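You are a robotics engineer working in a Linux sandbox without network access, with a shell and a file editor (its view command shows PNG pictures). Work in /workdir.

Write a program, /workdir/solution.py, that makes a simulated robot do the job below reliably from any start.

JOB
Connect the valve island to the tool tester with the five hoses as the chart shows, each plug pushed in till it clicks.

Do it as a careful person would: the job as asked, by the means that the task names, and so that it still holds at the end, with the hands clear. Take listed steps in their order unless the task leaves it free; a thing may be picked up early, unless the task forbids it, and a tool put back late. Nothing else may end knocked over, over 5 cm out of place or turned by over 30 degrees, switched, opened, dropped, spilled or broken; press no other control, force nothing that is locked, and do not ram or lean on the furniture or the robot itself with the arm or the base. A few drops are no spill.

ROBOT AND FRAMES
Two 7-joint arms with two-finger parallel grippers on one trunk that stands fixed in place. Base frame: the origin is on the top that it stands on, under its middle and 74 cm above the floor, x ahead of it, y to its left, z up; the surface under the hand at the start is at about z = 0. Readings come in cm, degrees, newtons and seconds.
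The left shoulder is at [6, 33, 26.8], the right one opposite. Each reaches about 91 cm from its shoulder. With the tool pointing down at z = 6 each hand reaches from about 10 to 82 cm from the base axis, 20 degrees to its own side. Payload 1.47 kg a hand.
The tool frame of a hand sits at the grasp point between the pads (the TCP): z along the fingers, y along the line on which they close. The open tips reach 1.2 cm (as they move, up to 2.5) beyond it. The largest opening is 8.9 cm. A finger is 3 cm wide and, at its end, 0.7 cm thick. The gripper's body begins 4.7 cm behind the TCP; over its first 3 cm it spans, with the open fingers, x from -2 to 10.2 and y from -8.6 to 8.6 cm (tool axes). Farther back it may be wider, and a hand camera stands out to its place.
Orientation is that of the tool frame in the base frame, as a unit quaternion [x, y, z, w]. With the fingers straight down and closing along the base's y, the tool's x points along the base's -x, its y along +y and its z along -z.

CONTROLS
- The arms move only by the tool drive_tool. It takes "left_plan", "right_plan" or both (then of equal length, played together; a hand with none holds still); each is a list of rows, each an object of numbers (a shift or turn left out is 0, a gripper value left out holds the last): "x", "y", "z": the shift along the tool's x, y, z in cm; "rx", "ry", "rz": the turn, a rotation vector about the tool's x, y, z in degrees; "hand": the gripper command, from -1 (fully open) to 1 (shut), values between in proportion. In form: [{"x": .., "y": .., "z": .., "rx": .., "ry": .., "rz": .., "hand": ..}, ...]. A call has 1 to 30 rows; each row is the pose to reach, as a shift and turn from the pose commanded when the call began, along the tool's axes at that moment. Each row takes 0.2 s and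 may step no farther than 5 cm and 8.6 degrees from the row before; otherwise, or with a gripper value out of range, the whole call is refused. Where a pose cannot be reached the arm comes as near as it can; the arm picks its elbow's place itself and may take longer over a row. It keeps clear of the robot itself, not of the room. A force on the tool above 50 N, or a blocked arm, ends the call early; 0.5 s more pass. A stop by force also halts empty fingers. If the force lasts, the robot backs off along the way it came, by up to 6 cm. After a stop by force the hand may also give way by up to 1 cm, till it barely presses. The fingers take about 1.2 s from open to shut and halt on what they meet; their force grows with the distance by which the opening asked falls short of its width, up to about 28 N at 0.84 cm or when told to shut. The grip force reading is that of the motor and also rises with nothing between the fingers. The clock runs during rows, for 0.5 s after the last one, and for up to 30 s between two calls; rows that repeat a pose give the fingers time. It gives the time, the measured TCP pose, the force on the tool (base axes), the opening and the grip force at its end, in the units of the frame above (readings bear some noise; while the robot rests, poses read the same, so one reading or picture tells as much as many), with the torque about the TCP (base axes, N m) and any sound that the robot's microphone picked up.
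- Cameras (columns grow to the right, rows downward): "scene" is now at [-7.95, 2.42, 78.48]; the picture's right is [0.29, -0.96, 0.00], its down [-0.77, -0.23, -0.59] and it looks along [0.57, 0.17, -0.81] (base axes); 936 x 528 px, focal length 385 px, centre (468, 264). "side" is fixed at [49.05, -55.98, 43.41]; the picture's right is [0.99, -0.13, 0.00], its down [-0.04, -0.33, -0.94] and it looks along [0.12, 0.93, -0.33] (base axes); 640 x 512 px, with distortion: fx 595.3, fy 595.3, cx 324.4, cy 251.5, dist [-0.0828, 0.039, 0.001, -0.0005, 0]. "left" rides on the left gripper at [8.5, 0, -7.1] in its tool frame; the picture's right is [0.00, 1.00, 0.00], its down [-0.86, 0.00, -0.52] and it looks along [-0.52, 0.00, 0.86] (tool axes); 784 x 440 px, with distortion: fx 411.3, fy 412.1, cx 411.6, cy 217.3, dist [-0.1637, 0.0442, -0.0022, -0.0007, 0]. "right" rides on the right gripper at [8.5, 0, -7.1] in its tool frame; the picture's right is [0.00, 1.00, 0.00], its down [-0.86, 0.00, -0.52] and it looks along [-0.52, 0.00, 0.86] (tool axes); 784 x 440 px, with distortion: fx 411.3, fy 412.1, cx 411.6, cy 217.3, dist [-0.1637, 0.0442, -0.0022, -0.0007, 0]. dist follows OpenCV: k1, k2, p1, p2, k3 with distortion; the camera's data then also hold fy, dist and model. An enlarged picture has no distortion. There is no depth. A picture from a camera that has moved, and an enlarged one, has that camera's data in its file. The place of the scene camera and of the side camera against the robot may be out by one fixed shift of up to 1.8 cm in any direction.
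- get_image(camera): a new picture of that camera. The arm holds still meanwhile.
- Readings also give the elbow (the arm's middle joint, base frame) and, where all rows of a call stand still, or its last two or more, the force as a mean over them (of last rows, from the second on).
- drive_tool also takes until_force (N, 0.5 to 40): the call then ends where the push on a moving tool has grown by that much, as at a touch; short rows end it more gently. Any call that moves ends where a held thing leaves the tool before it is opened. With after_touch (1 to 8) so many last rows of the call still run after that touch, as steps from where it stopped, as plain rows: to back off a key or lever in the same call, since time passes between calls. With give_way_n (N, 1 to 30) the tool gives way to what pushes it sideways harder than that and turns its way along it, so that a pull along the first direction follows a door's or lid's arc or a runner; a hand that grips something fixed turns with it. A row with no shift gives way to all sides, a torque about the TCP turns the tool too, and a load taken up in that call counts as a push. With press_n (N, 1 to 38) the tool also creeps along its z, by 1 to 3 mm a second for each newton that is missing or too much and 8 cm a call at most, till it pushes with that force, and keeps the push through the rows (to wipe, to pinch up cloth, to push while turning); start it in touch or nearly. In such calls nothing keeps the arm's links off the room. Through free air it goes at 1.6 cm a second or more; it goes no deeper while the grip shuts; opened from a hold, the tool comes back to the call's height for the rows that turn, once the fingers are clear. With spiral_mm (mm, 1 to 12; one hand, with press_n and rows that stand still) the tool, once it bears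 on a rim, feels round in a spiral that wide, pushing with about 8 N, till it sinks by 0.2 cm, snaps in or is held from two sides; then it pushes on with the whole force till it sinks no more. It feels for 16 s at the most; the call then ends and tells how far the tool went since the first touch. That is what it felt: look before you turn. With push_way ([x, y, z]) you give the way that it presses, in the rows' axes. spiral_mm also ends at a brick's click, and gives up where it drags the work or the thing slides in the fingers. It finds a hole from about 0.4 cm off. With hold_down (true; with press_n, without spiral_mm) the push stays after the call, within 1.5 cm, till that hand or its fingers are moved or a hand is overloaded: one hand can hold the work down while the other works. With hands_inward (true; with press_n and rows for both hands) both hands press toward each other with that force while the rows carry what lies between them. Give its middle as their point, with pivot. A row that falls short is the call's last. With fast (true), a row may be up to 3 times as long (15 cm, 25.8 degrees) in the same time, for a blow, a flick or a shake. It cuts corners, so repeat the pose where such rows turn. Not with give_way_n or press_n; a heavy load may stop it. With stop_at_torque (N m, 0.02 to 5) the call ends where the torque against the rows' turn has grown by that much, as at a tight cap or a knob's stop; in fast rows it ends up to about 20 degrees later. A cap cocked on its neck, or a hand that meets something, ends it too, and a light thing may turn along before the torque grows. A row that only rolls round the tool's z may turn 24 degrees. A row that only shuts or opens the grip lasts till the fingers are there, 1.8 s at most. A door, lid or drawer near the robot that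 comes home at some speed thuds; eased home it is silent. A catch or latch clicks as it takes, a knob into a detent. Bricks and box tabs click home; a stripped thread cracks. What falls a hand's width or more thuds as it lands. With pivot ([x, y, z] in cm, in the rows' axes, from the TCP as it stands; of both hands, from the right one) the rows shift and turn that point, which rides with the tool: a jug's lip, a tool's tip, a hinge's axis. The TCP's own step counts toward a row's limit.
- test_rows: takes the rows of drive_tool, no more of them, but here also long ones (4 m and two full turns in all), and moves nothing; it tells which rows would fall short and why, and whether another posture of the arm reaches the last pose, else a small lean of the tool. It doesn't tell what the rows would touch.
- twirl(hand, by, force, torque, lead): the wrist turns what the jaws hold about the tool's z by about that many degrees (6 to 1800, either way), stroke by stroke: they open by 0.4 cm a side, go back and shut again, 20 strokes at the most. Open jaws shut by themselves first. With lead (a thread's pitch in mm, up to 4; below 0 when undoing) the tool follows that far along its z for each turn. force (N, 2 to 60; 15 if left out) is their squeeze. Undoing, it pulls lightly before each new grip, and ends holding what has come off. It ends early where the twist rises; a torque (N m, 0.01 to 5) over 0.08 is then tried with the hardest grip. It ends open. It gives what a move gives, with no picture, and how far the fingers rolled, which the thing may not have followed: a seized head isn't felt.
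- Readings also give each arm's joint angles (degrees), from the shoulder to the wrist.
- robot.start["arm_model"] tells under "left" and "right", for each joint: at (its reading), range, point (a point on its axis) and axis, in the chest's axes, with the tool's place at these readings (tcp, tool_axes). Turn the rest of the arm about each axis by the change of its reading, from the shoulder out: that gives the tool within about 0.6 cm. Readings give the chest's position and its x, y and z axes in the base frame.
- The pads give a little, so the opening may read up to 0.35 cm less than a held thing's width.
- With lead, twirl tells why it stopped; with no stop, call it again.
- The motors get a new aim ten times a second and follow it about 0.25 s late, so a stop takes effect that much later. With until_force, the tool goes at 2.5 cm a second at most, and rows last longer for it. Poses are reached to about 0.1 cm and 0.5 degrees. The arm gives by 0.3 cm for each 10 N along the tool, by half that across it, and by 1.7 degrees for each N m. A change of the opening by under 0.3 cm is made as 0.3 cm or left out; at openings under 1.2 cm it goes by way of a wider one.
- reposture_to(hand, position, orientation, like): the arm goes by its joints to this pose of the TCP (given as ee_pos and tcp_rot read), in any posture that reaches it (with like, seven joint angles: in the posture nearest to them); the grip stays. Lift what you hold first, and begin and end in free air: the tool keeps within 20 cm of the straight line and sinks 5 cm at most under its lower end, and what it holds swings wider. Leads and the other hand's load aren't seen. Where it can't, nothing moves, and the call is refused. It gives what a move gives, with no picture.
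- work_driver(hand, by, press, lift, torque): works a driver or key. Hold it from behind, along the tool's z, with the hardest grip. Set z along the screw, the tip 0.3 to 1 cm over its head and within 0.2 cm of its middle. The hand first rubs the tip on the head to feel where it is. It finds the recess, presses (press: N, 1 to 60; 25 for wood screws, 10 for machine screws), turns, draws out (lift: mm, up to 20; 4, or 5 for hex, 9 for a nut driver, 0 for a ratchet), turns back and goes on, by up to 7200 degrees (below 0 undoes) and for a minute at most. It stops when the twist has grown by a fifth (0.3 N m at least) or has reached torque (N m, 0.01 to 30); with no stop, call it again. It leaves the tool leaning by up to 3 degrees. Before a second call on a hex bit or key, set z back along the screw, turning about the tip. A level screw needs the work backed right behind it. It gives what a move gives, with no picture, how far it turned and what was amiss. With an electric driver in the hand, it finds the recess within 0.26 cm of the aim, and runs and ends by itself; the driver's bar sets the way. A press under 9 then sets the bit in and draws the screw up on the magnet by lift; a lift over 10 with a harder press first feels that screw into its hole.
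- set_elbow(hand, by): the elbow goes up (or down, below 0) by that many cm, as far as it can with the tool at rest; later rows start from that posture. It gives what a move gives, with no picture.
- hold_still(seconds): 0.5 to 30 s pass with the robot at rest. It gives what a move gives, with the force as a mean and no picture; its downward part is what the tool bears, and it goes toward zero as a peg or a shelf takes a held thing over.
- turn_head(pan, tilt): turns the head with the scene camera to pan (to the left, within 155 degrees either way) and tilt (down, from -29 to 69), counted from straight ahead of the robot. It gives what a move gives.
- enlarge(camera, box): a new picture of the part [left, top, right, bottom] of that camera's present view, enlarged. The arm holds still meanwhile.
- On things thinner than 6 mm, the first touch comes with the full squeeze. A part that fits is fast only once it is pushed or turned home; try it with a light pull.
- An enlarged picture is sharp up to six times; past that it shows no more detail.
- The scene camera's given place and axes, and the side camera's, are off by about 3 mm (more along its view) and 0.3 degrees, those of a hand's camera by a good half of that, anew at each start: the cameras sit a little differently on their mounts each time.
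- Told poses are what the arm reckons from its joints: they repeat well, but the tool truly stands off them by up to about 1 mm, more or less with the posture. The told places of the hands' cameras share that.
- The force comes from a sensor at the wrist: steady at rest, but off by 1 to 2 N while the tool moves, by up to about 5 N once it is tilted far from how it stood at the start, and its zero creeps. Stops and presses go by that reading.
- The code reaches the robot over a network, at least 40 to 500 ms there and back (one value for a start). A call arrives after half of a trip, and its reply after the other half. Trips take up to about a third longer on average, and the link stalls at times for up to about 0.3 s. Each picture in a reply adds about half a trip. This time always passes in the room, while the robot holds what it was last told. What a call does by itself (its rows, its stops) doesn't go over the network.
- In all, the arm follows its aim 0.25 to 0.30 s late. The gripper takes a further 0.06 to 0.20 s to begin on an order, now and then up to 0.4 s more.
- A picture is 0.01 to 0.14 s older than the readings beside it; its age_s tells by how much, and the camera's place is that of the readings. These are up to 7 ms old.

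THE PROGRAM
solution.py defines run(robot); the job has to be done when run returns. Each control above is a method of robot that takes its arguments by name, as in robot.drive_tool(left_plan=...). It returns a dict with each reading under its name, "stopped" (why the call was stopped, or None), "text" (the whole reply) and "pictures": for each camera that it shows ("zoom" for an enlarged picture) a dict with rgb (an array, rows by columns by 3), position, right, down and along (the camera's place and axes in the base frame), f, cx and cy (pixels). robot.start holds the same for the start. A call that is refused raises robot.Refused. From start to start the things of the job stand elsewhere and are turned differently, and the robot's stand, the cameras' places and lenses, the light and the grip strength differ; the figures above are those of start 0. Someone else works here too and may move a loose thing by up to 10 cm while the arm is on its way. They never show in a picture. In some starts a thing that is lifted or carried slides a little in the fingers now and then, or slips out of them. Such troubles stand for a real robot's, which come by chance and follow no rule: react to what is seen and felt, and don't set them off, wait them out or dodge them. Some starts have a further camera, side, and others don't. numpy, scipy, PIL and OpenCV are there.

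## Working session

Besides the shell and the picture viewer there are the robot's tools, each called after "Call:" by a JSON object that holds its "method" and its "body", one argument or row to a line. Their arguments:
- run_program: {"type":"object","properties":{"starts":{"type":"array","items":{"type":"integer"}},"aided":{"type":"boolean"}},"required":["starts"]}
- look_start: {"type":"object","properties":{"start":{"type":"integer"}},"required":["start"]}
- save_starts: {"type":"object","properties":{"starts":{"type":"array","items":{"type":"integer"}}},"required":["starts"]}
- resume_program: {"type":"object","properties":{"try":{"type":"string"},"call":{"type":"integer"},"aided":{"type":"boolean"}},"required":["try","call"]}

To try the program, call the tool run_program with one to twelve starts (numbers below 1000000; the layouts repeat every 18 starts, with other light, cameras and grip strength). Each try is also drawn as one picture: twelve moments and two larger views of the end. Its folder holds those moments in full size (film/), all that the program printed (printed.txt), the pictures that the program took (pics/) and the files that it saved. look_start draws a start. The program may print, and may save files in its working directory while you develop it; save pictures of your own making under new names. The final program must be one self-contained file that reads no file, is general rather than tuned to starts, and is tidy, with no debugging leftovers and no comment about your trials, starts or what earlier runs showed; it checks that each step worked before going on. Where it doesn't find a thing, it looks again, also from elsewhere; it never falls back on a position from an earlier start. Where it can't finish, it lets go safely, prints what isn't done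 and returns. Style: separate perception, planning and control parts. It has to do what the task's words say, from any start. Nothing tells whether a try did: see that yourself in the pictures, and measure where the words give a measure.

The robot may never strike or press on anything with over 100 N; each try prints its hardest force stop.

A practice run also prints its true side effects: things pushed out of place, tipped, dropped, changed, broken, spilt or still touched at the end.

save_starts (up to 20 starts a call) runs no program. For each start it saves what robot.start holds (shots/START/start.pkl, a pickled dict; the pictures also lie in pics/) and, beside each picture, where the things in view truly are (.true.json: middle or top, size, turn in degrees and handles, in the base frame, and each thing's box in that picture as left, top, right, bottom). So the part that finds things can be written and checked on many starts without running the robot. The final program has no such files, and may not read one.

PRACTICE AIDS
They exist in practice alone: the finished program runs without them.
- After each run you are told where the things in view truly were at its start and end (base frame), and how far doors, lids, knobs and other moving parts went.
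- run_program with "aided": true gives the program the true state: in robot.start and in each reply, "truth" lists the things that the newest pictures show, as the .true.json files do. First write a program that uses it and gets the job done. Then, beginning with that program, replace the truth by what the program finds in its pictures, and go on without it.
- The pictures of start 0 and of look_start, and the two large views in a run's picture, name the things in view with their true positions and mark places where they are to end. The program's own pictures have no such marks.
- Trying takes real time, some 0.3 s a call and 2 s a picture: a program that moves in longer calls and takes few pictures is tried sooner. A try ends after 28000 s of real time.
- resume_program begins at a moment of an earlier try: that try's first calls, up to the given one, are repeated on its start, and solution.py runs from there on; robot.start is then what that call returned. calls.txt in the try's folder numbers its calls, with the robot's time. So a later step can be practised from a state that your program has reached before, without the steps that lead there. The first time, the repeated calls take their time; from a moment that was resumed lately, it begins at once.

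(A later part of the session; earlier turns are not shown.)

```bash
cd /workdir && cat src/5_job.py
```

```text
# ----------------------------------------------------------------------------------------------
# The job
# ----------------------------------------------------------------------------------------------

SEARCH_HEADING = -45.0      # the frame's turn till the ports are found: the search runs across the left front
SEARCH_STATIONS = ((29, 52), (30, 68), (29, 60), (29, 42), (35, 50), (24, 52), (26, 74), (35, 66))
CHART_VIEWS = ((14, -10, 36, 70, -10), (16, -20, 38, 70, -25), (15, -2, 32, 76, -2), (12, -6, 42, 62, -8))
TOWARD_ROBOT = (2, -16, -4)
BESIDE_BOXES = (-6, -7, -1)
SURVEY_SHIFTS = ((0, 0, 0), (-2, 7, -3), BESIDE_BOXES, (-1, 14, 2), TOWARD_ROBOT)
PARKED = np.array([-110.0, -15.0, 0.0, 95.0, 0.0, 100.0])    # the idle arm, drawn in and turned aside
TRAVEL_HEIGHT = 14.0
CARRY_HEIGHT = 10.0
PROBES = ((0, 0), (0, -1), (0, 1), (1, 0), (-1, 0), (0, -2), (0, 2), (1, 1), (-1, -1), (-1, 1), (1, -1))
PROBE_STEP = 0.28
FIRST_AIM = np.array([-0.2, 0.0, -0.12])    # a little low: a pushed plug rides up
HELD_TIP = np.array([-3.5, 0.0, 2.6])       # where a well-held plug's tip is in the tool frame
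NIPPLE_BULGE = 0.26         # how far the nipple's outline shows beyond its tip
SEATED_GAP = 0.25
SAFE_PULL = 7.0             # a seated plug bears that much
INSPECTION_VIEWS = (((10, 0, 22), 36), ((6, -5, 24), 26))
MOST_PULLS = 4
MOST_STEPS = 90
MOST_SETBACKS_IN_A_ROW = 12


class Job:
    def __init__(self, robot):
        self.robot = robot
        frame = turn_about_z(SEARCH_HEADING)
        self.arm, self.idle_arm = Arm(robot, "left", frame), Arm(robot, "right", frame)
        self.made_room = False
        self.bench = None
        self.wiring = {}
        self.connected = set()      # the ports that have their plug
        self.seated = set()         # those whose plug is known to be home
        self.lanes = {}
        self.pulls = Counter()      # how often each hose has been drawn aside
        self.aim_errors = {}        # how far each port's hole has been felt to be off its seen place
        self.setbacks = 0
        self.failed_spots = []
        self.freeing_moves = 0
        self.misses = 0             # how often in a row a plug didn't go in

    # Getting to know the bench.

    def make_room(self):
        """Swing the right arm aside and bring the left one over the bench."""
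        model = self.idle_arm.model
        for shoulder in np.linspace(self.idle_arm.reading("joint angles")[0], PARKED[0], 4):
            joints = np.r_[shoulder, PARKED[1:], model.home[6]]
            self.idle_arm.reposture(model.chain(joints)[2], joints)
        self.arm.rise(46.0)
        self.arm.travel(Pose(np.array([20.0, 50.0, 44.0]), tool_axes(0.0)))
        self.made_room = True

    def search_ports(self):
        """Look along the bench till both rows of ports are found; the same pictures set the camera true."""
        arm, rows, cameras = self.arm, [], []
        arm.frame, arm.mount_error = turn_about_z(SEARCH_HEADING), np.zeros(3)
        arm.grip(FULL_OPENING)
        for x, y in SEARCH_STATIONS:
            poses = Pose.viewing((x - 7, y, 24), 42), Pose.viewing((x, y, 19), 62)
            if not arm.reaches(*poses):
                continue
            for pose in poses:
                arm.travel(pose)
                cameras.append(arm.look())
            row = find_port_row(cameras[-2:], rows)
            if row is not None:
                rows.append(row)
            if len(rows) == 2:
                arm.mount_error = mount_error(cameras, arm.pose)
                return sorted(rows, key=lambda row: row[0, 1])
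        raise Setback("the ports weren't found")

    def measure_ports(self, row):
        """Take a close look at a row of ports: their places and their labels."""
        middle = row.mean(axis=0)
        corners = [row[0] + (0, -2.6, -2), row[-1] + (0, 2.6, -2), row[0] + (0, -2.6, 4), row[-1] + (0, 2.6, 4)]
        for heading in (0.0, -12.0, -24.0, -36.0):
            # Both views have the same axes, so an error in the camera's mount shifts all ports alike.
            poses = [Pose.viewing(middle + turn_about_z(heading) @ offset, 59, heading)
                     for offset in ((12.5, 0, 16.0), (16.0, 0, 11.0))]
            if not self.arm.reaches(*(pose.shifted([1.0, 1.0, 0]) for pose in poses)):
                continue
            cameras = []
            for pose in poses:
                self.arm.travel(pose)
                cameras.append(self.arm.zoom(corners))
            places = refine_port_row(cameras, row)
            if places is not None:
                pitch = places[1, 1] - places[0, 1]
                return places, [port_label(cameras[1], place, pitch) for place in places]
        raise Setback("a row of ports couldn't be measured")

    def square_up(self, rows):
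        """Turn the bench frame square to the rows of ports; tells their places in the turned frame."""
        turn = squaring_turn(rows)
        self.arm.frame = self.arm.frame @ turn
        return [row @ turn for row in rows]

    def read_wiring(self):
        middle = np.array([self.bench.face, (self.bench.first + self.bench.last) / 2, 0.0])
        lines = {}
        views = [Pose.viewing(middle + offset, tilt, heading) for *offset, tilt, heading in CHART_VIEWS]
        for pose in filter(self.arm.reaches, views):
            self.arm.travel(pose)
            seen = read_chart(self.arm.look(past_fingers=True), middle + (-20, -3, 18))
            lines.update({colour: labels for colour, labels in seen.items() if is_legible(labels, self.bench.ports)})
            wiring = match_chart(lines, self.bench.ports) if len(lines) == HOSE_COUNT else None
            if wiring:
                return wiring
        raise Setback("the chart couldn't be read")

    def learn_bench(self):
        near_row, far_row = self.square_up(self.search_ports())
        far_row, far_labels = self.measure_ports(far_row)
        near_row, near_labels = self.measure_ports(near_row)
        near_row, far_row = self.square_up([near_row, far_row])
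        rows = [list(map(Port, near_row, near_labels)), list(map(Port, far_row, far_labels))]
        self.bench = Bench(rows, self.idle_arm.model.points[0] @ self.arm.frame)
        self.aim_errors = dict.fromkeys(self.bench.ports, FIRST_AIM)
        self.wiring = self.read_wiring()

    # Looking at the hoses.

    def survey(self, shift):
        """Look down on the table, from that far off the usual place: its map, and the loose plugs by colour."""
        arm, bench = self.arm, self.bench
        arm.rise(TRAVEL_HEIGHT, opening=2.4 if abs(arm.width - 2.4) > 0.8 else None)
        place = np.array([bench.face + 23, bench.first + (3 if self.connected else 12), 50.0]) + shift
        arm.travel(Pose.viewing(place, 21))
        camera = arm.look()
        if np.isinf(bench.front):
            bench.front, bench.end = table_edges(camera, bench)
        table = TableMap(camera, bench, (bench.face - 6, place[1] - 46), (42, 96), 10)
        plugs = {}
        for colour, ports in self.wiring.items():
            seated = [table.seated_plug(colour, port) for port in ports if port in self.connected]
            if len(seated) < 2:
                plugs[colour] = table.plugs(colour, seated)
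        return table, plugs

    def inspect(self, ports):
        """Look down on some ports of a row: how far their plugs stand off their seats, for those that show."""
        colours = {port: colour for colour, pair in self.wiring.items() for port in pair}
        middle, gaps = np.mean([port.place for port in ports], axis=0), {}
        self.arm.rise(TRAVEL_HEIGHT + 4, opening=2.4)
        for offset, tilt in INSPECTION_VIEWS:
            self.arm.travel(Pose.viewing(middle + offset, tilt))
            camera = self.arm.zoom([ports[0].place + (-1, -6, 0), ports[-1].place + (8, 6, 0)])
            for port in ports:
                gap = plug_gap(camera, port, colours[port], white_of(camera.rgb))
                if gap is not None:
                    gaps[port] = min(gap, gaps.get(port, gap))
            if all(gaps.get(port, np.inf) < SEATED_GAP for port in ports):
                break
        # What the plugs of a row have in common is the error in the row's place.
        common = np.clip(np.median(list(gaps.values())), -0.1, 0.25) if len(gaps) > 2 else 0.05
        return {port: gap - common for port, gap in gaps.items()}

    def look_again(self, grasp):
        """From close above a grasp, that grasp as the thing now lies."""
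        self.arm.travel(grasp.pose.backed(HOVER))
        table = TableMap(self.arm.look(), self.bench, grasp.spot - 9, (18, 18), 22)
        for new in grasps_near(table, grasp):
            if grasp_fits(self.bench, table, new, caution=0.0):
                return new
        raise Setback(f"the {COLOURS[grasp.plug.colour]} hose doesn't lie as it did")

    # Handling the hoses.

    def first_fitting(self, table, grasps):
        """The first grasp that has room, is within reach and hasn't failed twice."""
        for grasp in with_tight_ones(grasps) if self.setbacks > 1 else grasps:
            failures = sum(np.linalg.norm(grasp.spot - spot) < 1.2 for spot in self.failed_spots)
            poses = grasp.pose, grasp.pose.backed(HOVER), grasp.goal.pose, grasp.goal.pose.backed(HOVER)
            if failures < 2 and grasp_fits(self.bench, table, grasp) and self.arm.reaches(*poses):
                return grasp
        return None

    def take(self, grasp):
        """Take hold of a plug or a hose; tells the grasp as it was made and the table's height."""
        self.failed_spots.append(grasp.spot)
        grasp = self.look_again(grasp)
        self.arm.follow(grasp.entry.pose.backed(7.5), opening=grasp.opening)
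        table_height = touch_down(self.arm, grasp.entry.pose) - grasp.pose.position[2]
        close_on(self.arm, grasp)
        return grasp, table_height

    def shift(self, grasp):
        """Take a hose or a plug and lay it down a little way off."""
        grasp, _ = self.take(grasp)
        goal = grasp.goal.pose
        if grasp.via:
            self.arm.follow(*grasp.via, goal.shifted(5 * UP), until_force=SAFE_PULL)
        else:
            self.arm.follow(grasp.pose.backed(5.5))
            move = self.arm.glide if goal.position[1] < CRAMPED_Y else self.arm.follow
            move(goal.shifted(5 * UP))
        check_hold(self.arm, grasp)
        lay_down(self.arm, goal.position[2] + 0.5, grasp.opening)

    def draw_aside(self, grasp):
        """Take a hose and draw or lift it into its lane."""
        grasp, _ = self.take(grasp)
        self.pulls[grasp.plug.colour] += 1
        path = hoisting_path(self.bench, grasp, self.connected) if grasp.hoisted else drawing_path(self.bench, grasp)
        self.arm.follow(grasp.pose.backed(5.0))
        self.arm.glide(*path)
        check_hold(self.arm, grasp)
        lay_down(self.arm, grasp.pose.position[2] + 0.5, grasp.opening)

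    def stage_one(self, table, waiting):
        """Bring one of the hoses that are in the way into its lane, or first off the boxes; tells if it could."""
        bench, lanes = self.bench, self.lanes
        order = sorted(waiting, key=lambda colour: staging_cost(colour, lanes[colour], waiting, bench))
        ways = [staging_grasps(bench, table, waiting[colour], lanes[colour], self.connected) for colour in order]
        ways += [wall_grasps(bench, waiting[colour], lanes[colour]) for colour in order]
        grasp = self.first_fitting(table, chain(*ways))
        if grasp is None:
            return False
        if any(grasp.shift) and grasp.plug.is_far_end:
            self.shift(grasp)
        else:
            self.draw_aside(grasp)
        return True

    def rescue(self, table, plugs):
        """Lift a loose hose that hangs over the table's edge back into its lane; tells if there was one to take."""
        ways = [hoisting_grasps(self.bench, found[0], self.lanes[colour], self.connected)
                for colour, found in plugs.items() if not self.is_begun(colour) and hangs_over_edge(self.bench, found)]
        grasp = self.first_fitting(table, chain(*ways))
        if grasp is not None:
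            self.draw_aside(grasp)
        return grasp is not None

    # Plugging in.

    def see_slide(self, tip):
        """How far the held plug's tip shows off its reckoned place in the tool frame; None if it doesn't show."""
        camera = self.arm.zoom(self.arm.pose.apply([tip + (-2.2, -1, 0), tip + (2.6, 1, 0)]))
        seen = held_tip(camera, self.arm.pose, tip[2])
        return None if seen is None else seen + NIPPLE_BULGE - tip[0]

    def connect(self, table, grasp, port):
        """Take a plug and push it into a port till it clicks.

        Failing that, a tail goes back to a clear spot. A loose hose is left before the port, to be drawn away from its
        other end: pushed back, it might go over the table's edge.
        """
        arm = self.arm
        grasp, table_height = self.take(grasp)
        self.pulls.clear()
        tip = (np.r_[grasp.plug.tip, table_height + BODY_WIDTH / 2] - arm.pose.position) @ arm.pose.axes * (1, 0, 1)
        lifted = arm.pose.shifted(UP * (CARRY_HEIGHT - arm.pose.position[2]))
        goal = Pose.placing(tip, port.place + (1.0, 0, 0), inserting_axes(port))
        path = [lifted] + carry_path(self.bench, lifted, goal)
        arm.follow(lifted)
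        for pose in path[1:]:
            check_hold(arm, grasp)
            arm.travel(pose)
        if not self.insert(grasp, port, tip):
            self.misses += 1
            arm.follow(path[-1])
            if self.is_begun(grasp.plug.colour):
                arm.travel(lifted)
                shift = clear_spot_shift(self.bench, table, grasp.plug, 0.0)
                if shift is not None:
                    arm.follow(lifted.shifted([*shift, 0.0]))
            raise Setback("a plug didn't go in")
        arm.grip(2.3)
        self.connected.add(port)
        self.freeing_moves = self.misses = 0
        if port not in self.seated:
            self.settle([port])

    def insert(self, grasp, port, tip):
        """Feel for the hole with the held plug, and push it home. Tells whether it is in the hole."""
        arm, axes = self.arm, inserting_axes(port)
        for probe in PROBES:
            check_hold(arm, grasp)
            slide = self.see_slide(tip)
            if slide is None and (probe == PROBES[0] or self.misses > 1):
                slide = 0.0
            if slide is None or abs(slide) > (1.3 if self.misses > 1 else 0.6):
                break
            now = slid_tip(tip, slide)
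            aim = port.place + self.aim_errors[port] + PROBE_STEP * np.r_[0, probe]
            standoff = 0.7 + 0.6 * abs(slide)
            arm.follow(Pose.placing(now, aim + (standoff + 0.6, 0, 0), axes), step=2.0)
            arm.follow(Pose.placing(now, aim + (standoff, 0, 0), axes))
            seated, sunk = push_home(arm, now, aim)
            if seated:
                self.seated.add(port)
                if abs(slide) < 0.3:
                    error = arm.pose.apply(now) + (NIPPLE_LENGTH, 0, 0) - port.place
                    for other in self.bench.row_of(port):
                        self.aim_errors[other] = 0.4 * self.aim_errors[other] + 0.6 * error
            if seated or sunk > 0.3:
                return True
            arm.nudge([max(aim[0] + standoff + 0.6 - arm.pose.apply(now)[0], 0.1), 0, 0])
        return False

    def reseat(self, port, gap):
        """Take a plug that sits only part way in its port, and push it home."""
        arm, hole = self.arm, port.place + self.aim_errors[port]
        pose = Pose.placing(HELD_TIP + (-0.2, 0, 0), hole + (gap - NIPPLE_LENGTH, 0, 0), inserting_axes(port))
        arm.travel(pose.backed(HOVER))
        arm.follow(pose.backed(3.0), opening=2.4)
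        if arm.nudge(3.0 * pose.axes[:, 2], step=0.4, until_force=5.0):
            raise Setback("the fingers came down on something")
        arm.grip(0.0)
        if arm.width > 1.2 and push_home(arm, HELD_TIP, hole, entered=True)[0]:
            self.seated.add(port)
        arm.grip(2.3)

    def settle(self, ports):
        """See which ports of a row have their plugs home, and push on those that are only part way in."""
        gaps = self.inspect(ports) if ports else {}
        self.connected -= set(ports) - set(gaps)
        self.seated = (self.seated - set(ports)) | {port for port, gap in gaps.items() if gap < SEATED_GAP}
        for port, gap in gaps.items():
            if port not in self.seated:
                self.reseat(port, gap)

    # The order of work.

    def is_begun(self, colour):
        return any(port in self.connected for port in self.wiring[colour])

    def finish_hose(self, table, colour, plugs, loose):
        """Go on with a hose that has one end plugged in: plug in its other end, or first lay that in the clear."""
        anchor, port = sorted(self.wiring[colour], key=lambda port: port not in self.connected)
        if not plugs and self.setbacks == 0:
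            raise Setback(f"the {COLOURS[colour]} hose's free end is out of sight")
        grasp = self.first_fitting(table, plug_grasps(plugs[0]) if plugs else [])
        if grasp is not None:
            return self.connect(table, grasp, port)
        seated = table.seated_plug(colour, anchor)
        table.trace(seated)
        ways = [tail_grasps(self.bench, table, seated, plugs, anchor, self.freeing_moves),
                clearing_grasps(self.bench, table, plugs[0], loose) if plugs else []]
        grasp = self.first_fitting(table, chain(*(ways[::-1] if self.freeing_moves % 3 == 2 else ways)))
        if grasp is None:
            raise Setback(f"the {COLOURS[colour]} hose's free end can't be reached")
        self.freeing_moves += 1
        self.shift(grasp)

    def begin_hose(self, table, waiting):
        """Plug the next hose's far end into its farther port, or first give the fingers room at that plug."""
        ends = [plug for plug in map(far_end, waiting.values()) if plug is not None]
        ends.sort(key=lambda plug: urgency(self.bench, plug), reverse=True)
        ways = [chain(plug_grasps(plug), freeing_grasps(self.bench, table, plug, 1.0 + self.freeing_moves % 4))
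                for plug in ends]
        if ends and (self.setbacks > 3 or self.freeing_moves > 4):
            # That order keeps failing: any plug will do.
            turn = self.freeing_moves // 5 % len(ends)
            ways = [*map(plug_grasps, ends), *ways[turn:], *ways[:turn]]
        if self.setbacks <= MOST_SETBACKS_IN_A_ROW / 2:
            ways = [(grasp for grasp in way if not is_among_loops(self.bench, self.connected, grasp)) for way in ways]
        grasp = self.first_fitting(table, chain(*ways, *(parting_grasps(self.bench, plug) for plug in ends)))
        if grasp is None:
            self.pulls.clear()
            raise Setback("no loose plug can be taken")
        self.pulls[grasp.plug.colour] = MOST_PULLS      # it is not to be drawn aside again
        if not any(grasp.shift):
            return self.connect(table, grasp, self.wiring[grasp.plug.colour][0])
        self.freeing_moves += 1
        self.shift(grasp)

    def handle_next(self):
        """Look at the table and do the next thing with a hose."""
        bench = self.bench
        table, plugs = self.survey(SURVEY_SHIFTS[self.setbacks % len(SURVEY_SHIFTS)])
        begun = [colour for colour in plugs if self.is_begun(colour)]
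        missing = [colour for colour, found in plugs.items() if not found and colour not in begun]
        lost = missing if self.setbacks >= len(SURVEY_SHIFTS) else []
        self.lanes = self.lanes or plan_lanes(bench, plugs)
        if len(plugs) - len(lost) == 1:
            self.lanes.update({colour: bench.face + LAST_LANE for colour in plugs})
        if self.rescue(table, plugs) or (missing and self.rescue(*self.survey(TOWARD_ROBOT))):
            return
        waiting = {colour: found for colour, found in plugs.items() if colour not in begun
                   and not (is_innermost(bench, self.lanes[colour]) and is_tucked_away(bench, found))}
        in_the_way = {colour: found for colour, found in waiting.items()
                      if self.pulls[colour] < MOST_PULLS and is_in_the_way(bench, found)}
        if self.setbacks <= MOST_SETBACKS_IN_A_ROW / 2 and self.stage_one(table, in_the_way):
            return
        if begun:
            self.finish_hose(table, begun[0], plugs[begun[0]], list(chain(*waiting.values())))
        else:
            self.begin_hose(table, waiting)

    def advance(self):
        """Do the next step of the job; tells whether all is done and checked."""
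        if not self.made_room:
            self.make_room()
        elif not self.wiring:
            self.learn_bench()
        elif len(self.connected) < len(self.bench.ports) and not self.arm.heard_pop:
            self.handle_next()
        else:
            self.arm.heard_pop = False
            for row in self.bench.rows:
                self.settle([port for port in row if port in self.connected])
            if self.connected - self.seated:
                raise Setback("a plug won't go home")
            return len(self.seated) == len(self.bench.ports) and not self.arm.heard_pop
        return False

    def let_go(self):
        """Lay down whatever the fingers hold, and lift the hand clear."""
        with suppress(Setback, self.robot.Refused):
            if self.arm.holds_something and self.arm.pose.position[0] > self.bench.face + 5:
                lay_down(self.arm, FINGER_END + 1.5, 2.4)
            else:
                self.arm.grip(2.4)
            self.arm.rise(TRAVEL_HEIGHT + 6)

    def work(self):
        """Do the job; tells what kept it from being finished, or None."""
        trouble = "it took too many steps"
        for _ in range(MOST_STEPS):
            try:
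                if self.advance():
                    trouble = None
                    break
                self.setbacks, self.failed_spots = 0, []
            except (Setback, self.robot.Refused) as setback:
                self.let_go()
                self.setbacks += 1
                if self.setbacks == MOST_SETBACKS_IN_A_ROW:
                    trouble = str(setback)
                    break
        self.let_go()
        return trouble


def run(robot):
    job = Job(robot)
    trouble = job.work()
    if trouble is None:
        print("All five hoses are connected as the chart shows.")
    else:
        left = [COLOURS[colour] for colour, ports in job.wiring.items() if set(ports) - job.seated]
        print(f"Not done ({trouble}). Hoses not connected at both ends: {', '.join(left) or 'all'}.")
```

```bash
cd /workdir && grep -n "^def \|^class " src/1_*.py src/2_*.py src/3_*.py src/4_*.py | awk -F: '{printf "%s:%s:%s; ", substr($1,5,1), $2, $3}' | sed 's/def //g' | fold -w 4000; echo; sed -n '/^def lane_pose/,/^def staging_grasps/p' src/3_planning.py | head -190
```

```text
1:49:turn_about_z(angle); 1:53:direction_of(heading); 1:57:heading_of(direction); 1:61:wrapped(angle); 1:65:tool_axes(heading, lean=0.0, roll=0.0); 1:72:class Pose; 1:97:waypoints(start, poses, step, turn_step); 1:109:class Camera; 1:149:grid(origin, row_axis, rows, column_axis, columns); 1:155:class ArmModel; 2:14:disc(diameter); 2:19:opened(mask, diameter); 2:23:closed(mask, diameter); 2:27:white_of(colours); 2:40:balanced(colours, white, seen, reach); 2:53:classify(relative, level=1.0); 2:75:mount_error(cameras, hand); 2:103:class Port; 2:108:ring_match(camera, x, ys, zs); 2:124:ring_volume(cameras, xs, ys, zs); 2:129:square_ring_row(cameras, known); 2:147:find_port_row(cameras, known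); 2:157:refine_port_row(cameras, row); 2:175:squaring_turn(rows); 2:180:lettering(patch); 2:196:port_label(camera, place, pitch); 2:202:label_likeness(one, other); 2:206:plug_gap(camera, port, colour, white); 2:222:box_corners(mask); 2:230:is_box(mask); 2:236:chart_label(colours, mask); 2:246:read_chart(camera, middle); 2:271:is_legible(labels, ports); 2:275:match_chart(lines, ports); 2:292:class Bench; 2:330:class Plug; 2:347:patch_points(along, across); 2:352:placed(points, middle, direction); 2:358:class TableMap; 2:473:table_edge(camera, origin, outward, along); 2:487:table_edges(camera, bench); 2:494:slid_tip(tip, slide); 2:500:held_tip(camera, hand, depth); 3:10:plan_posture(model, pose, head); 3:44:class Grasp; 3:86:hand_points(opening); 3:96:crowding(table, grasp, margin); 3:112:grasp_fits(bench, table, grasp, caution=1.0); 3:120:plug_grasps(plug); 3:126:inserting_axes(port); 3:131:nipple_grasps(plug); 3:139:hose_grasps(plug, best_reach, farthest); 3:153:with_tight_ones(grasps); 3:159:grasps_near(table, grasp); 3:177:wall_grasps(bench, plugs, lane); 3:203:nearest_y(x); 3:208:is_innermost(bench, lane); 3:213:lane_end(bench, lane); 3:218:outline(plugs); 3:223:lane_range(bench); 3:228:lies_on_top(table, plugs); 3:235:plan_lanes(bench, plugs); 3:246:far_end(plugs); 3:251:is_in_the_way(bench, plugs); 3:257:is_tucked_away(bench, plugs); 3:263:hangs_over_edge(bench, plugs); 3:268:loops_begin(bench, ports, x); 3:273:is_among_loops(bench, ports, grasp); 3:280:staging_cost(colour, lane, waiting, bench); 3:287:trailing_length(grasp); 3:291:pull_end(bench, grasp); 3:299:gains_ground(bench, grasp); 3:305:handy_reach(bench, lane); 3:311:drawing_grasps(bench, plug, lane); 3:321:hoisting_grasps(bench, plug, lane, ports); 3:328:staging_grasps(bench, table, plugs, lane, ports); 3:337:lane_pose(bench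, grasp, y, height=DRAG_HEIGHT); 3:345:drawing_path(bench, grasp); 3:355:hoisting_path(bench, grasp, ports); 3:372:urgency(bench, plug); 3:377:carry_path(bench, start, goal); 3:400:has_room(bench, table, plug); 3:409:clear_spot_shift(bench, table, plug, least, farthest_back=0.0); 3:418:can_bulge(bench, plug); 3:423:freeing_grasps(bench, table, plug, least); 3:433:parting_grasps(bench, plug); 3:443:tail_course(port, bend, reach); 3:451:swinging_path(grasp, port, stub); 3:464:tail_grasps(bench, table, seated, free_ends, port, attempt); 3:492:clearing_grasps(bench, table, plug, loose); 4:8:class Setback(Exception); 4:12:class Arm; 4:162:touch_down(arm, pose); 4:174:close_on(arm, grasp); 4:183:check_hold(arm, grasp); 4:189:lay_down(arm, height, opening); 4:198:push_home(arm, tip, hole, entered=False); 4:219:unload(arm, free); 4:228:holds_fast(arm, free); 
def lane_pose(bench, grasp, y, height=DRAG_HEIGHT):
    """The pose that holds a hose in line with its lane, at that y."""
    trail, (end_x, end_y) = trailing_length(grasp), pull_end(bench, grasp)
    side = np.sign(-direction_of(grasp.heading) @ grasp.direction if grasp.hoisted else grasp.heading)
    axes = tool_axes(90.0 * side + heading_of((trail, end_x - grasp.lane)))
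    return Pose.placing(FINGERTIPS, (np.interp(y, (end_y, end_y + trail), (end_x, grasp.lane)), y, height), axes)


def drawing_path(bench, grasp):
    """The fingers' way that drags a hose into its lane."""
    end_y = pull_end(bench, grasp)[1]
    y = max(grasp.spot[1] - max(5.0, 0.6 * abs(grasp.lane - grasp.spot[0])), end_y)
    path = [lane_pose(bench, grasp, stop) for stop in (y, np.clip(bench.first - 12, end_y, y), end_y)]
    if y > bench.first - 6:
        path[0].position[0] = max(path[0].position[0], bench.face + 7.5)
    return path


def hoisting_path(bench, grasp, ports):
    """The fingers' way that lifts a hose till it hangs free, and lays it into its lane from its far tip on.

    That tip would skid aside if it were pushed, so it is dragged, as far as the loops at these ports leave room.
    """
    trail, (end_x, end_y) = trailing_length(grasp), pull_end(bench, grasp)
    landing = max(end_y, nearest_y(end_x - 3.7))
    room = min(loops_begin(bench, ports, grasp.lane) - 3, bench.first + 18) - (landing + trail)
    drag, path = np.clip(room, 0.0, LANDING_DRAG), []
    for angle in (80.0, 55.0, 30.0):
        back, height = (trail - 2.0) * direction_of(angle)
        path.append(lane_pose(bench, grasp, landing + trail - back + drag * angle / 80.0, height))
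    half_turned = tool_axes((grasp.heading + heading_of(path[0].axes[:, 0])) / 2)
    return [Pose(np.r_[grasp.spot, path[0].position[2]], half_turned), *path,
            lane_pose(bench, grasp, landing), lane_pose(bench, grasp, end_y)]


def urgency(bench, plug):
    """A far end that is in the way goes first, then those on top; the outer ones leave room for their tails."""
    return plug.is_far_end, is_in_the_way(bench, [plug]), plug.covered < 0.3, plug.middle[0]


def carry_path(bench, start, goal):
    """The way from a lifted plug to above a port; a trailing hose is kept off the table's edge."""
    above = Pose(np.array([goal.position[0] + 3, goal.position[1], start.position[2]]), goal.axes)
    heading, path = heading_of(start.axes[:, 0]), []
    last = above.position[1] - 7
    if abs(heading + 90) < 45 and last > start.position[1]:
        first = start.position[1] + 12
        x = np.clip(start.position[0] - 4, bench.face + 8.5, bench.front - 16)
        for y in np.linspace(first, last, int((last - first) / 20) + 2) if last > first else [last]:
            path.append(Pose(np.array([x, y, start.position[2]]), tool_axes(-85.0, PLUG_LEAN)))
    return path + [above]


# ----------------------------------------------------------------------------------------------
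# Planning: making room at a plug
# ----------------------------------------------------------------------------------------------

TAIL_BENDS = (92.0, 99.0, 86.0, 106.0, 113.0, 120.0)
STIFF_LENGTH = 6.0          # of a tail between its port and the fingers: its plug, and the part that they hold
TAIL_SLACK = 0.12           # the share of that span by which a swung tail is kept slack
SPRING_BACK = 9.0           # how much of its bend a tail loses that is let go far from its plug


def has_room(bench, table, plug):
    """Whether a plug, if it lay there, would be well on the table and have plenty of room for the fingers."""
    grasp = replace(plug_grasps(plug)[0], opening=5.0)
    room = placed(patch_points((-4, 4, 17), np.linspace(-3.2, 3.2, 15)), plug.middle, plug.direction)
    return (bench.inside_table(plug.middle) > 4.5 and table.sees(room).all()
            and table.others(plug.colour, room).max() < 0.5
            and bench.clearance(grasp.pose.apply(hand_points(grasp.opening))) > 0.5)


def clear_spot_shift(bench, table, plug, least, farthest_back=0.0):
    """The handiest shift, of that length at least, that brings a plug to where it has room, or None."""
    shifts = np.array([(dx, dy) for dx in np.arange(-14, 14.1) for dy in np.arange(-farthest_back, 14.1)])
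    for shift in sorted(shifts, key=lambda shift: np.hypot(1.5 * shift[0], shift[1]) - min(shift[1], 0)):
        if np.linalg.norm(shift) > least and has_room(bench, table, replace(plug, middle=plug.middle + shift)):
            return shift
    return None


def can_bulge(bench, plug):
    """Whether a plug's hose may be pushed back along itself: it bulges then, which it mustn't near the edge."""
    return bench.inside_table(plug.hose).min() > 9


def freeing_grasps(bench, table, plug, least):
    """Grasps at or near a loose hose's plug that bring it to a clear spot."""
    for grasps, farthest_back in ((nipple_grasps(plug), 0.0),
                                  (hose_grasps(plug, 8.0, 22.0), 8.0 * can_bulge(bench, plug))):
        shift = clear_spot_shift(bench, table, plug, least, farthest_back)
        for grasp in () if shift is None else grasps:
            if shift[0] <= 0 or bench.inside_table(grasp.spot + shift) > 5.0:
                yield replace(grasp, shift=shift)


def parting_grasps(bench, plug):
    """Grasps anywhere on a loose hose that draw it back from the loops, and outward off its neighbour."""
    back = np.clip(plug.tip[1] - (bench.first - 13), 0.0, 6.0) * can_bulge(bench, plug)
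    for grasp in hose_grasps(plug, 16.0, 38.0):
        x = min(grasp.spot[0] + 5.0, lane_range(bench)[1] - 2.0)
        shift = np.array([x, max(grasp.spot[1] - back, nearest_y(x))]) - grasp.spot
        if shift[1] <= 0 and np.linalg.norm(shift) > 3.0:
            yield replace(grasp, shift=shift)


def tail_course(port, bend, reach):
    """Place and direction of a hose, so far from its free tip, that curves from a port toward the robot."""
    lengths = np.arange(0.0, WHOLE_LENGTH - NIPPLE_LENGTH - reach, 0.1)
    part = np.clip((lengths - 3.2) / (HOSE_LENGTH - 3.8), 0, 1)
    directions = direction_of(-bend * part * (2 - part)).T
    return port.place[:2] + 0.097 * directions.sum(axis=0), directions[-1]


def swinging_path(grasp, port, stub):
    """The fingers' way that lifts a tail till that long a stub clears the table, and swings it round its port."""
    path = []
    for stop in (grasp, grasp.goal):
        span = stop.spot - port.place[:2]
        length = np.linalg.norm(span)
        bending = length - STIFF_LENGTH
        rise = min(stub - 11.0, 0.55 * bending)
        level = STIFF_LENGTH + np.sqrt(bending ** 2 - 1.6 * rise ** 2) - 1.0
        path.append(Pose.placing(FINGERTIPS, port.place + np.r_[span * level / length, rise], stop.pose.axes))
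    return path


def tail_grasps(bench, table, seated, free_ends, port, attempt):
    """Grasps that lay a hose which is plugged in at one end along the table, with its free plug in the clear."""
    spots = [(bend, Plug(seated.colour, *tail_course(port, bend, NIPPLE_LENGTH + BODY_LENGTH / 2)))
             for bend in TAIL_BENDS]
    bends = [bend for bend, spot in spots if has_room(bench, table, spot)
             and all(np.linalg.norm(spot.middle - plug.middle) > 1.5 for plug in free_ends)]
    if free_ends:
        grasps = [(grasp, grasp.reach, grasp.direction)
                  for grasp in hose_grasps(free_ends[0], 9.0, 30.0) + nipple_grasps(free_ends[0])]
    else:
        bends = [bend for bend in bends if bend > 90] or TAIL_BENDS
        roll = np.interp(port.place[1], (76.0, 84.0), (0.0, 12.0))      # far along the bench, it gains reach
        grasps = [(replace(grasp, roll=roll), WHOLE_LENGTH - grasp.reach, -grasp.direction)
                  for grasp in hose_grasps(seated, 42.0, 42.0)
                  if grasp.reach > 18 and bench.inside_table(grasp.spot) > 2.0 and abs(grasp.heading) < 100]
    for grasp, stub, outward in grasps if bends else ():
        if stub > LONGEST_STUB:
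            # It springs outward when it is let go, so it is laid well away from the table's edge.
            bend = sorted(bends, key=lambda bend: abs(bend - 107))[attempt % len(bends)]
            place, direction = tail_course(port, bend + SPRING_BACK, stub)
            place += TAIL_SLACK * (port.place[:2] - place)
        else:
            place, direction = tail_course(port, bends[0], stub)
        grasp = replace(grasp, shift=place - grasp.spot, turn=wrapped(heading_of(direction) - heading_of(outward)))
        if abs(grasp.goal.heading) < 135:
            yield replace(grasp, via=swinging_path(grasp, port, stub)) if stub > LONGEST_STUB else grasp


def clearing_grasps(bench, table, plug, loose):
    """Grasps that move the loose hoses which crowd a plug back and toward the boxes, into a gap between the others."""
    for other in loose:
        points = outline([other])
        distances = np.linalg.norm(points - plug.middle, axis=1)
        if other.colour == plug.colour or distances.min() > 4.5:
            continue
        near, back = points[distances < 9.0], 4.0 * (other.is_far_end and can_bulge(bench, other))
        strip = near[:, None] + [(offset, 0.0) for offset in np.arange(-1.8, 1.9, 0.4)]
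        shifts = [(-dx, -back) for dx in (6.0, 7.5, 4.5, 9.0, 3.0) if near[:, 0].min() - dx > bench.face + 4.0]
        if shifts:
            shift = min(shifts, key=lambda shift: (table.others(other.colour, strip + shift) > 0.5).sum())
            reach = max(distances.argmin() * TableMap.TRACE_STEP + 4, 8.0)
            yield from (replace(grasp, shift=shift) for grasp in hose_grasps(other, reach, 30.0))
```

```bash
cd /workdir && cat > solution.py <<'EOF'
import numpy as np
def run(robot):
    robot.turn_head(pan=5.0, tilt=55.0)
    r=robot.get_image(camera='scene')
    p=r['pictures']['scene']
    print({k:v for k,v in p.items() if k!='rgb'})
    r=robot.enlarge(camera='scene', box=[300,120,700,420])
    p=r['pictures']['zoom']
    print({k:v for k,v in p.items() if k!='rgb'}, p['rgb'].shape)
EOF
cat src/1_*.py | sed -n 1,140p
```

```text
"""Connect the valve island to the tool tester with five hoses, as the chart shows.

The left arm does the work and its hand camera does the looking. It finds the ports and reads
their labels and the chart, draws the hoses aside into lanes, so that no finished loop comes to
lie on a loose hose, and then pushes each hose's plugs into their ports till they click.

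Lengths are in cm, angles in degrees and forces in newtons. Places are given in the bench frame:
the base frame turned about z, so that x points out of the ports and y along their row.
"""
from collections import Counter
from contextlib import suppress
from copy import copy
from dataclasses import dataclass, field, replace
from itertools import chain, tee

import cv2
import numpy as np
from scipy import ndimage
from scipy.optimize import linear_sum_assignment
from scipy.spatial.transform import Rotation

# The parts.
HOSE_COUNT = 5
HOSE_LENGTH = 47.0          # between the middles of its plugs
HOSE_WIDTH = 0.6
NIPPLE_LENGTH = 1.3
NIPPLE_WIDTH = 0.7
BODY_LENGTH = 2.7
BODY_WIDTH = 1.44
RING_RADII = (0.73, 1.0)    # the steel ring round a port
RING_HEIGHT = 0.3
HOLE_RADIUS = 0.37

# The hand.
FULL_OPENING = 8.9
FINGER_END = 2.5            # how far nearly shut fingers reach beyond the TCP
FINGER_HALF_WIDTH = 1.5
FINGER_THICKNESS = 0.7
CAMERA_PLACE = np.array([8.5, 0.0, -7.1])
CAMERA_TILT = 31.1

UP = np.array([0.0, 0.0, 1.0])


# ----------------------------------------------------------------------------------------------
# Geometry
# ----------------------------------------------------------------------------------------------

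def turn_about_z(angle):
    return Rotation.from_euler("z", angle, degrees=True).as_matrix()


def direction_of(heading):
    return np.array([np.cos(np.radians(heading)), np.sin(np.radians(heading))])


def heading_of(direction):
    return float(np.degrees(np.arctan2(direction[1], direction[0])))


def wrapped(angle):
    return (angle + 180.0) % 360.0 - 180.0


def tool_axes(heading, lean=0.0, roll=0.0):
    """Fingers down with the camera toward heading; the wrist leans that way and rolls about it."""
    turn = Rotation.from_euler("ZXY", [heading, roll, lean], degrees=True)
    return turn.as_matrix() @ np.diag([1.0, -1.0, -1.0])


@dataclass
class Pose:
    position: np.ndarray
    axes: np.ndarray

    @classmethod
    def placing(cls, tool_point, place, axes):
        """The pose with these axes that brings a point of the tool to a place."""
        return cls(np.asarray(place, float) - axes @ tool_point, axes)

    @classmethod
    def viewing(cls, place, tilt, heading=0.0):
        """The pose that has the hand camera at a place, looking tilt off the vertical."""
        return cls.placing(CAMERA_PLACE, place, tool_axes(heading, tilt - CAMERA_TILT))

    def shifted(self, shift):
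        return Pose(self.position + shift, self.axes)

    def backed(self, distance):
        """The pose drawn back along the fingers."""
        return self.shifted(-distance * self.axes[:, 2])

    def apply(self, tool_points):
        return self.position + np.asarray(tool_points) @ self.axes.T


def waypoints(start, poses, step, turn_step):
    """Poses at most a step and a turn apart, on straight lines from a start through some poses."""
    path = []
    for last, pose in zip([start, *poses], poses):
        shift = pose.position - last.position
        turn = Rotation.from_matrix(pose.axes @ last.axes.T).as_rotvec()
        count = int(np.ceil(max(np.linalg.norm(shift) / step, np.degrees(np.linalg.norm(turn)) / turn_step, 1)))
        path += [Pose(last.position + shift * part, Rotation.from_rotvec(turn * part).as_matrix() @ last.axes)
                 for part in np.arange(1, count + 1) / count]
    return path


class Camera:
    """A picture with the place and the lens that it was taken with."""

    def __init__(self, picture, frame, shift=0.0):
        self.rgb = np.asarray(picture["rgb"], np.float32)
        self.position = np.asarray(picture["position"], float) @ frame + shift
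        self.axes = np.array([picture["right"], picture["down"], picture["along"]], float) @ frame
        self.focal = np.array([picture["f"], picture.get("fy", picture["f"])], float)
        self.centre = np.array([picture["cx"], picture["cy"]], float)
        self.lens = np.asarray(picture.get("dist", np.zeros(5)), float)
        self.free_rows = self.rgb.shape[0]

    def turned(self, turn):
        """The same camera, given in a frame that is turned so."""
        camera = copy(self)
        camera.position, camera.axes = self.position @ turn, self.axes @ turn
        return camera

    def project(self, points):
        """The pixels of points; those far outside the view come out negative."""
        local = (np.asarray(points) - self.position) @ self.axes.T
        depth = np.maximum(local[..., 2], 1e-3)
        x, y = local[..., 0] / depth, local[..., 1] / depth
        outside = x * x + y * y > 2.5
        x, y = np.where(outside, 0.0, x), np.where(outside, 0.0, y)
        r2 = x * x + y * y
        k1, k2, p1, p2, k3 = self.lens
        radial = 1 + r2 * (k1 + r2 * (k2 + r2 * k3))
        bent = np.stack([x * radial + 2 * p1 * x * y + p2 * (r2 + 2 * x * x),
                         y * radial + 2 * p2 * x * y + p1 * (r2 + 2 * y * y)], axis=-1)
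        return np.where(outside[..., None], -100.0, bent * self.focal + self.centre)
```

Call:
{"method": "resume_program", "body": {
  "try": "061_start207388",
  "call": 80
}}

```text
start 207388: the program ran to its end; ended at 128 s after 3 calls; force stops 0; side effects: yellow hose is still touched; picture: runs/066_start207388/film.png
truly, at the start (base frame, cm): blue hose middle [53.3, 23.1, 0.4]; blue hose plug middle [37.4, 6.9, 0.7], turned 139.0 degrees; blue hose plug middle [69.5, 39.0, 0.7], turned 140.0 degrees; green hose middle [50.8, 34.6, 0.4]; green hose plug middle [33.5, 19.7, 0.7], turned -49.0 degrees; green hose plug middle [68.1, 49.4, 0.7], turned 131.0 degrees; red hose middle [67.8, 22.2, 0.4]; red hose plug middle [51.5, 6.2, 0.7], turned 134.0 degrees; red hose plug middle [84.2, 38.1, 0.7], turned 134.0 degrees; yellow hose middle [53.2, 22.9, 0.6]; yellow hose plug middle [42.0, 3.0, 0.7], turned 148.0 degrees; yellow hose plug middle [64.4, 42.9, 0.7], turned 149.0 degrees; black hose middle [62.0, 26.0, 0.4]; black hose plug middle [45.0, 10.8, 0.8], turned 155.0 degrees; black hose plug middle [76.4, 43.5, 0.7], turned 145.0 degrees; air line chart middle [33.4, 50.7, 16.8], turned 41.0 degrees
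truly, at the end (base frame, cm): blue hose middle [53.3, 22.6, 0.4]; blue hose plug middle [37.1, 6.7, 0.7], turned 137.0 degrees; blue hose plug middle [69.4, 38.6, 0.7], turned -41.0 degrees; green hose middle [50.8, 34.6, 0.4]; green hose plug middle [33.5, 19.7, 0.7], turned -49.0 degrees; green hose plug middle [68.1, 49.4, 0.7], turned 131.0 degrees; red hose middle [32.2, -8.6, 0.4]; red hose plug middle [14.6, -23.2, 0.7], turned 127.0 degrees; red hose plug middle [49.0, 6.9, 0.7], turned -45.0 degrees; yellow hose middle [34.3, -12.1, -1.4]; yellow hose plug middle [16.2, -17.9, 5.8], turned 149.0 degrees; yellow hose plug middle [45.3, -12.6, -18.5], turned 133.0 degrees; black hose middle [58.9, 27.1, 0.7]; black hose plug middle [42.8, 10.9, 0.7], turned -46.0 degrees; black hose plug middle [75.6, 42.8, 0.7], turned -49.0 degrees
{'position': array([-7.79,  0.71, 78.29]), 'right': array([ 0.0867, -0.9962,  0.    ]), 'down': array([-0.816 , -0.071 , -0.5737]), 'along': array([ 0.5716,  0.0498, -0.819 ]), 'f': 377.3, 'cx': 468.0, 'cy': 264.0, 'age_s': 0.034}
{'position': array([-7.79,  0.71, 78.29]), 'right': array([ 0.0867, -0.9962,  0.    ]), 'down': array([-0.816 , -0.071 , -0.5737]), 'along': array([ 0.5716,  0.0498, -0.819 ]), 'f': 664.0, 'cx': 411.7, 'cy': 253.4, 'age_s': 0.04} (528, 936, 3)
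```

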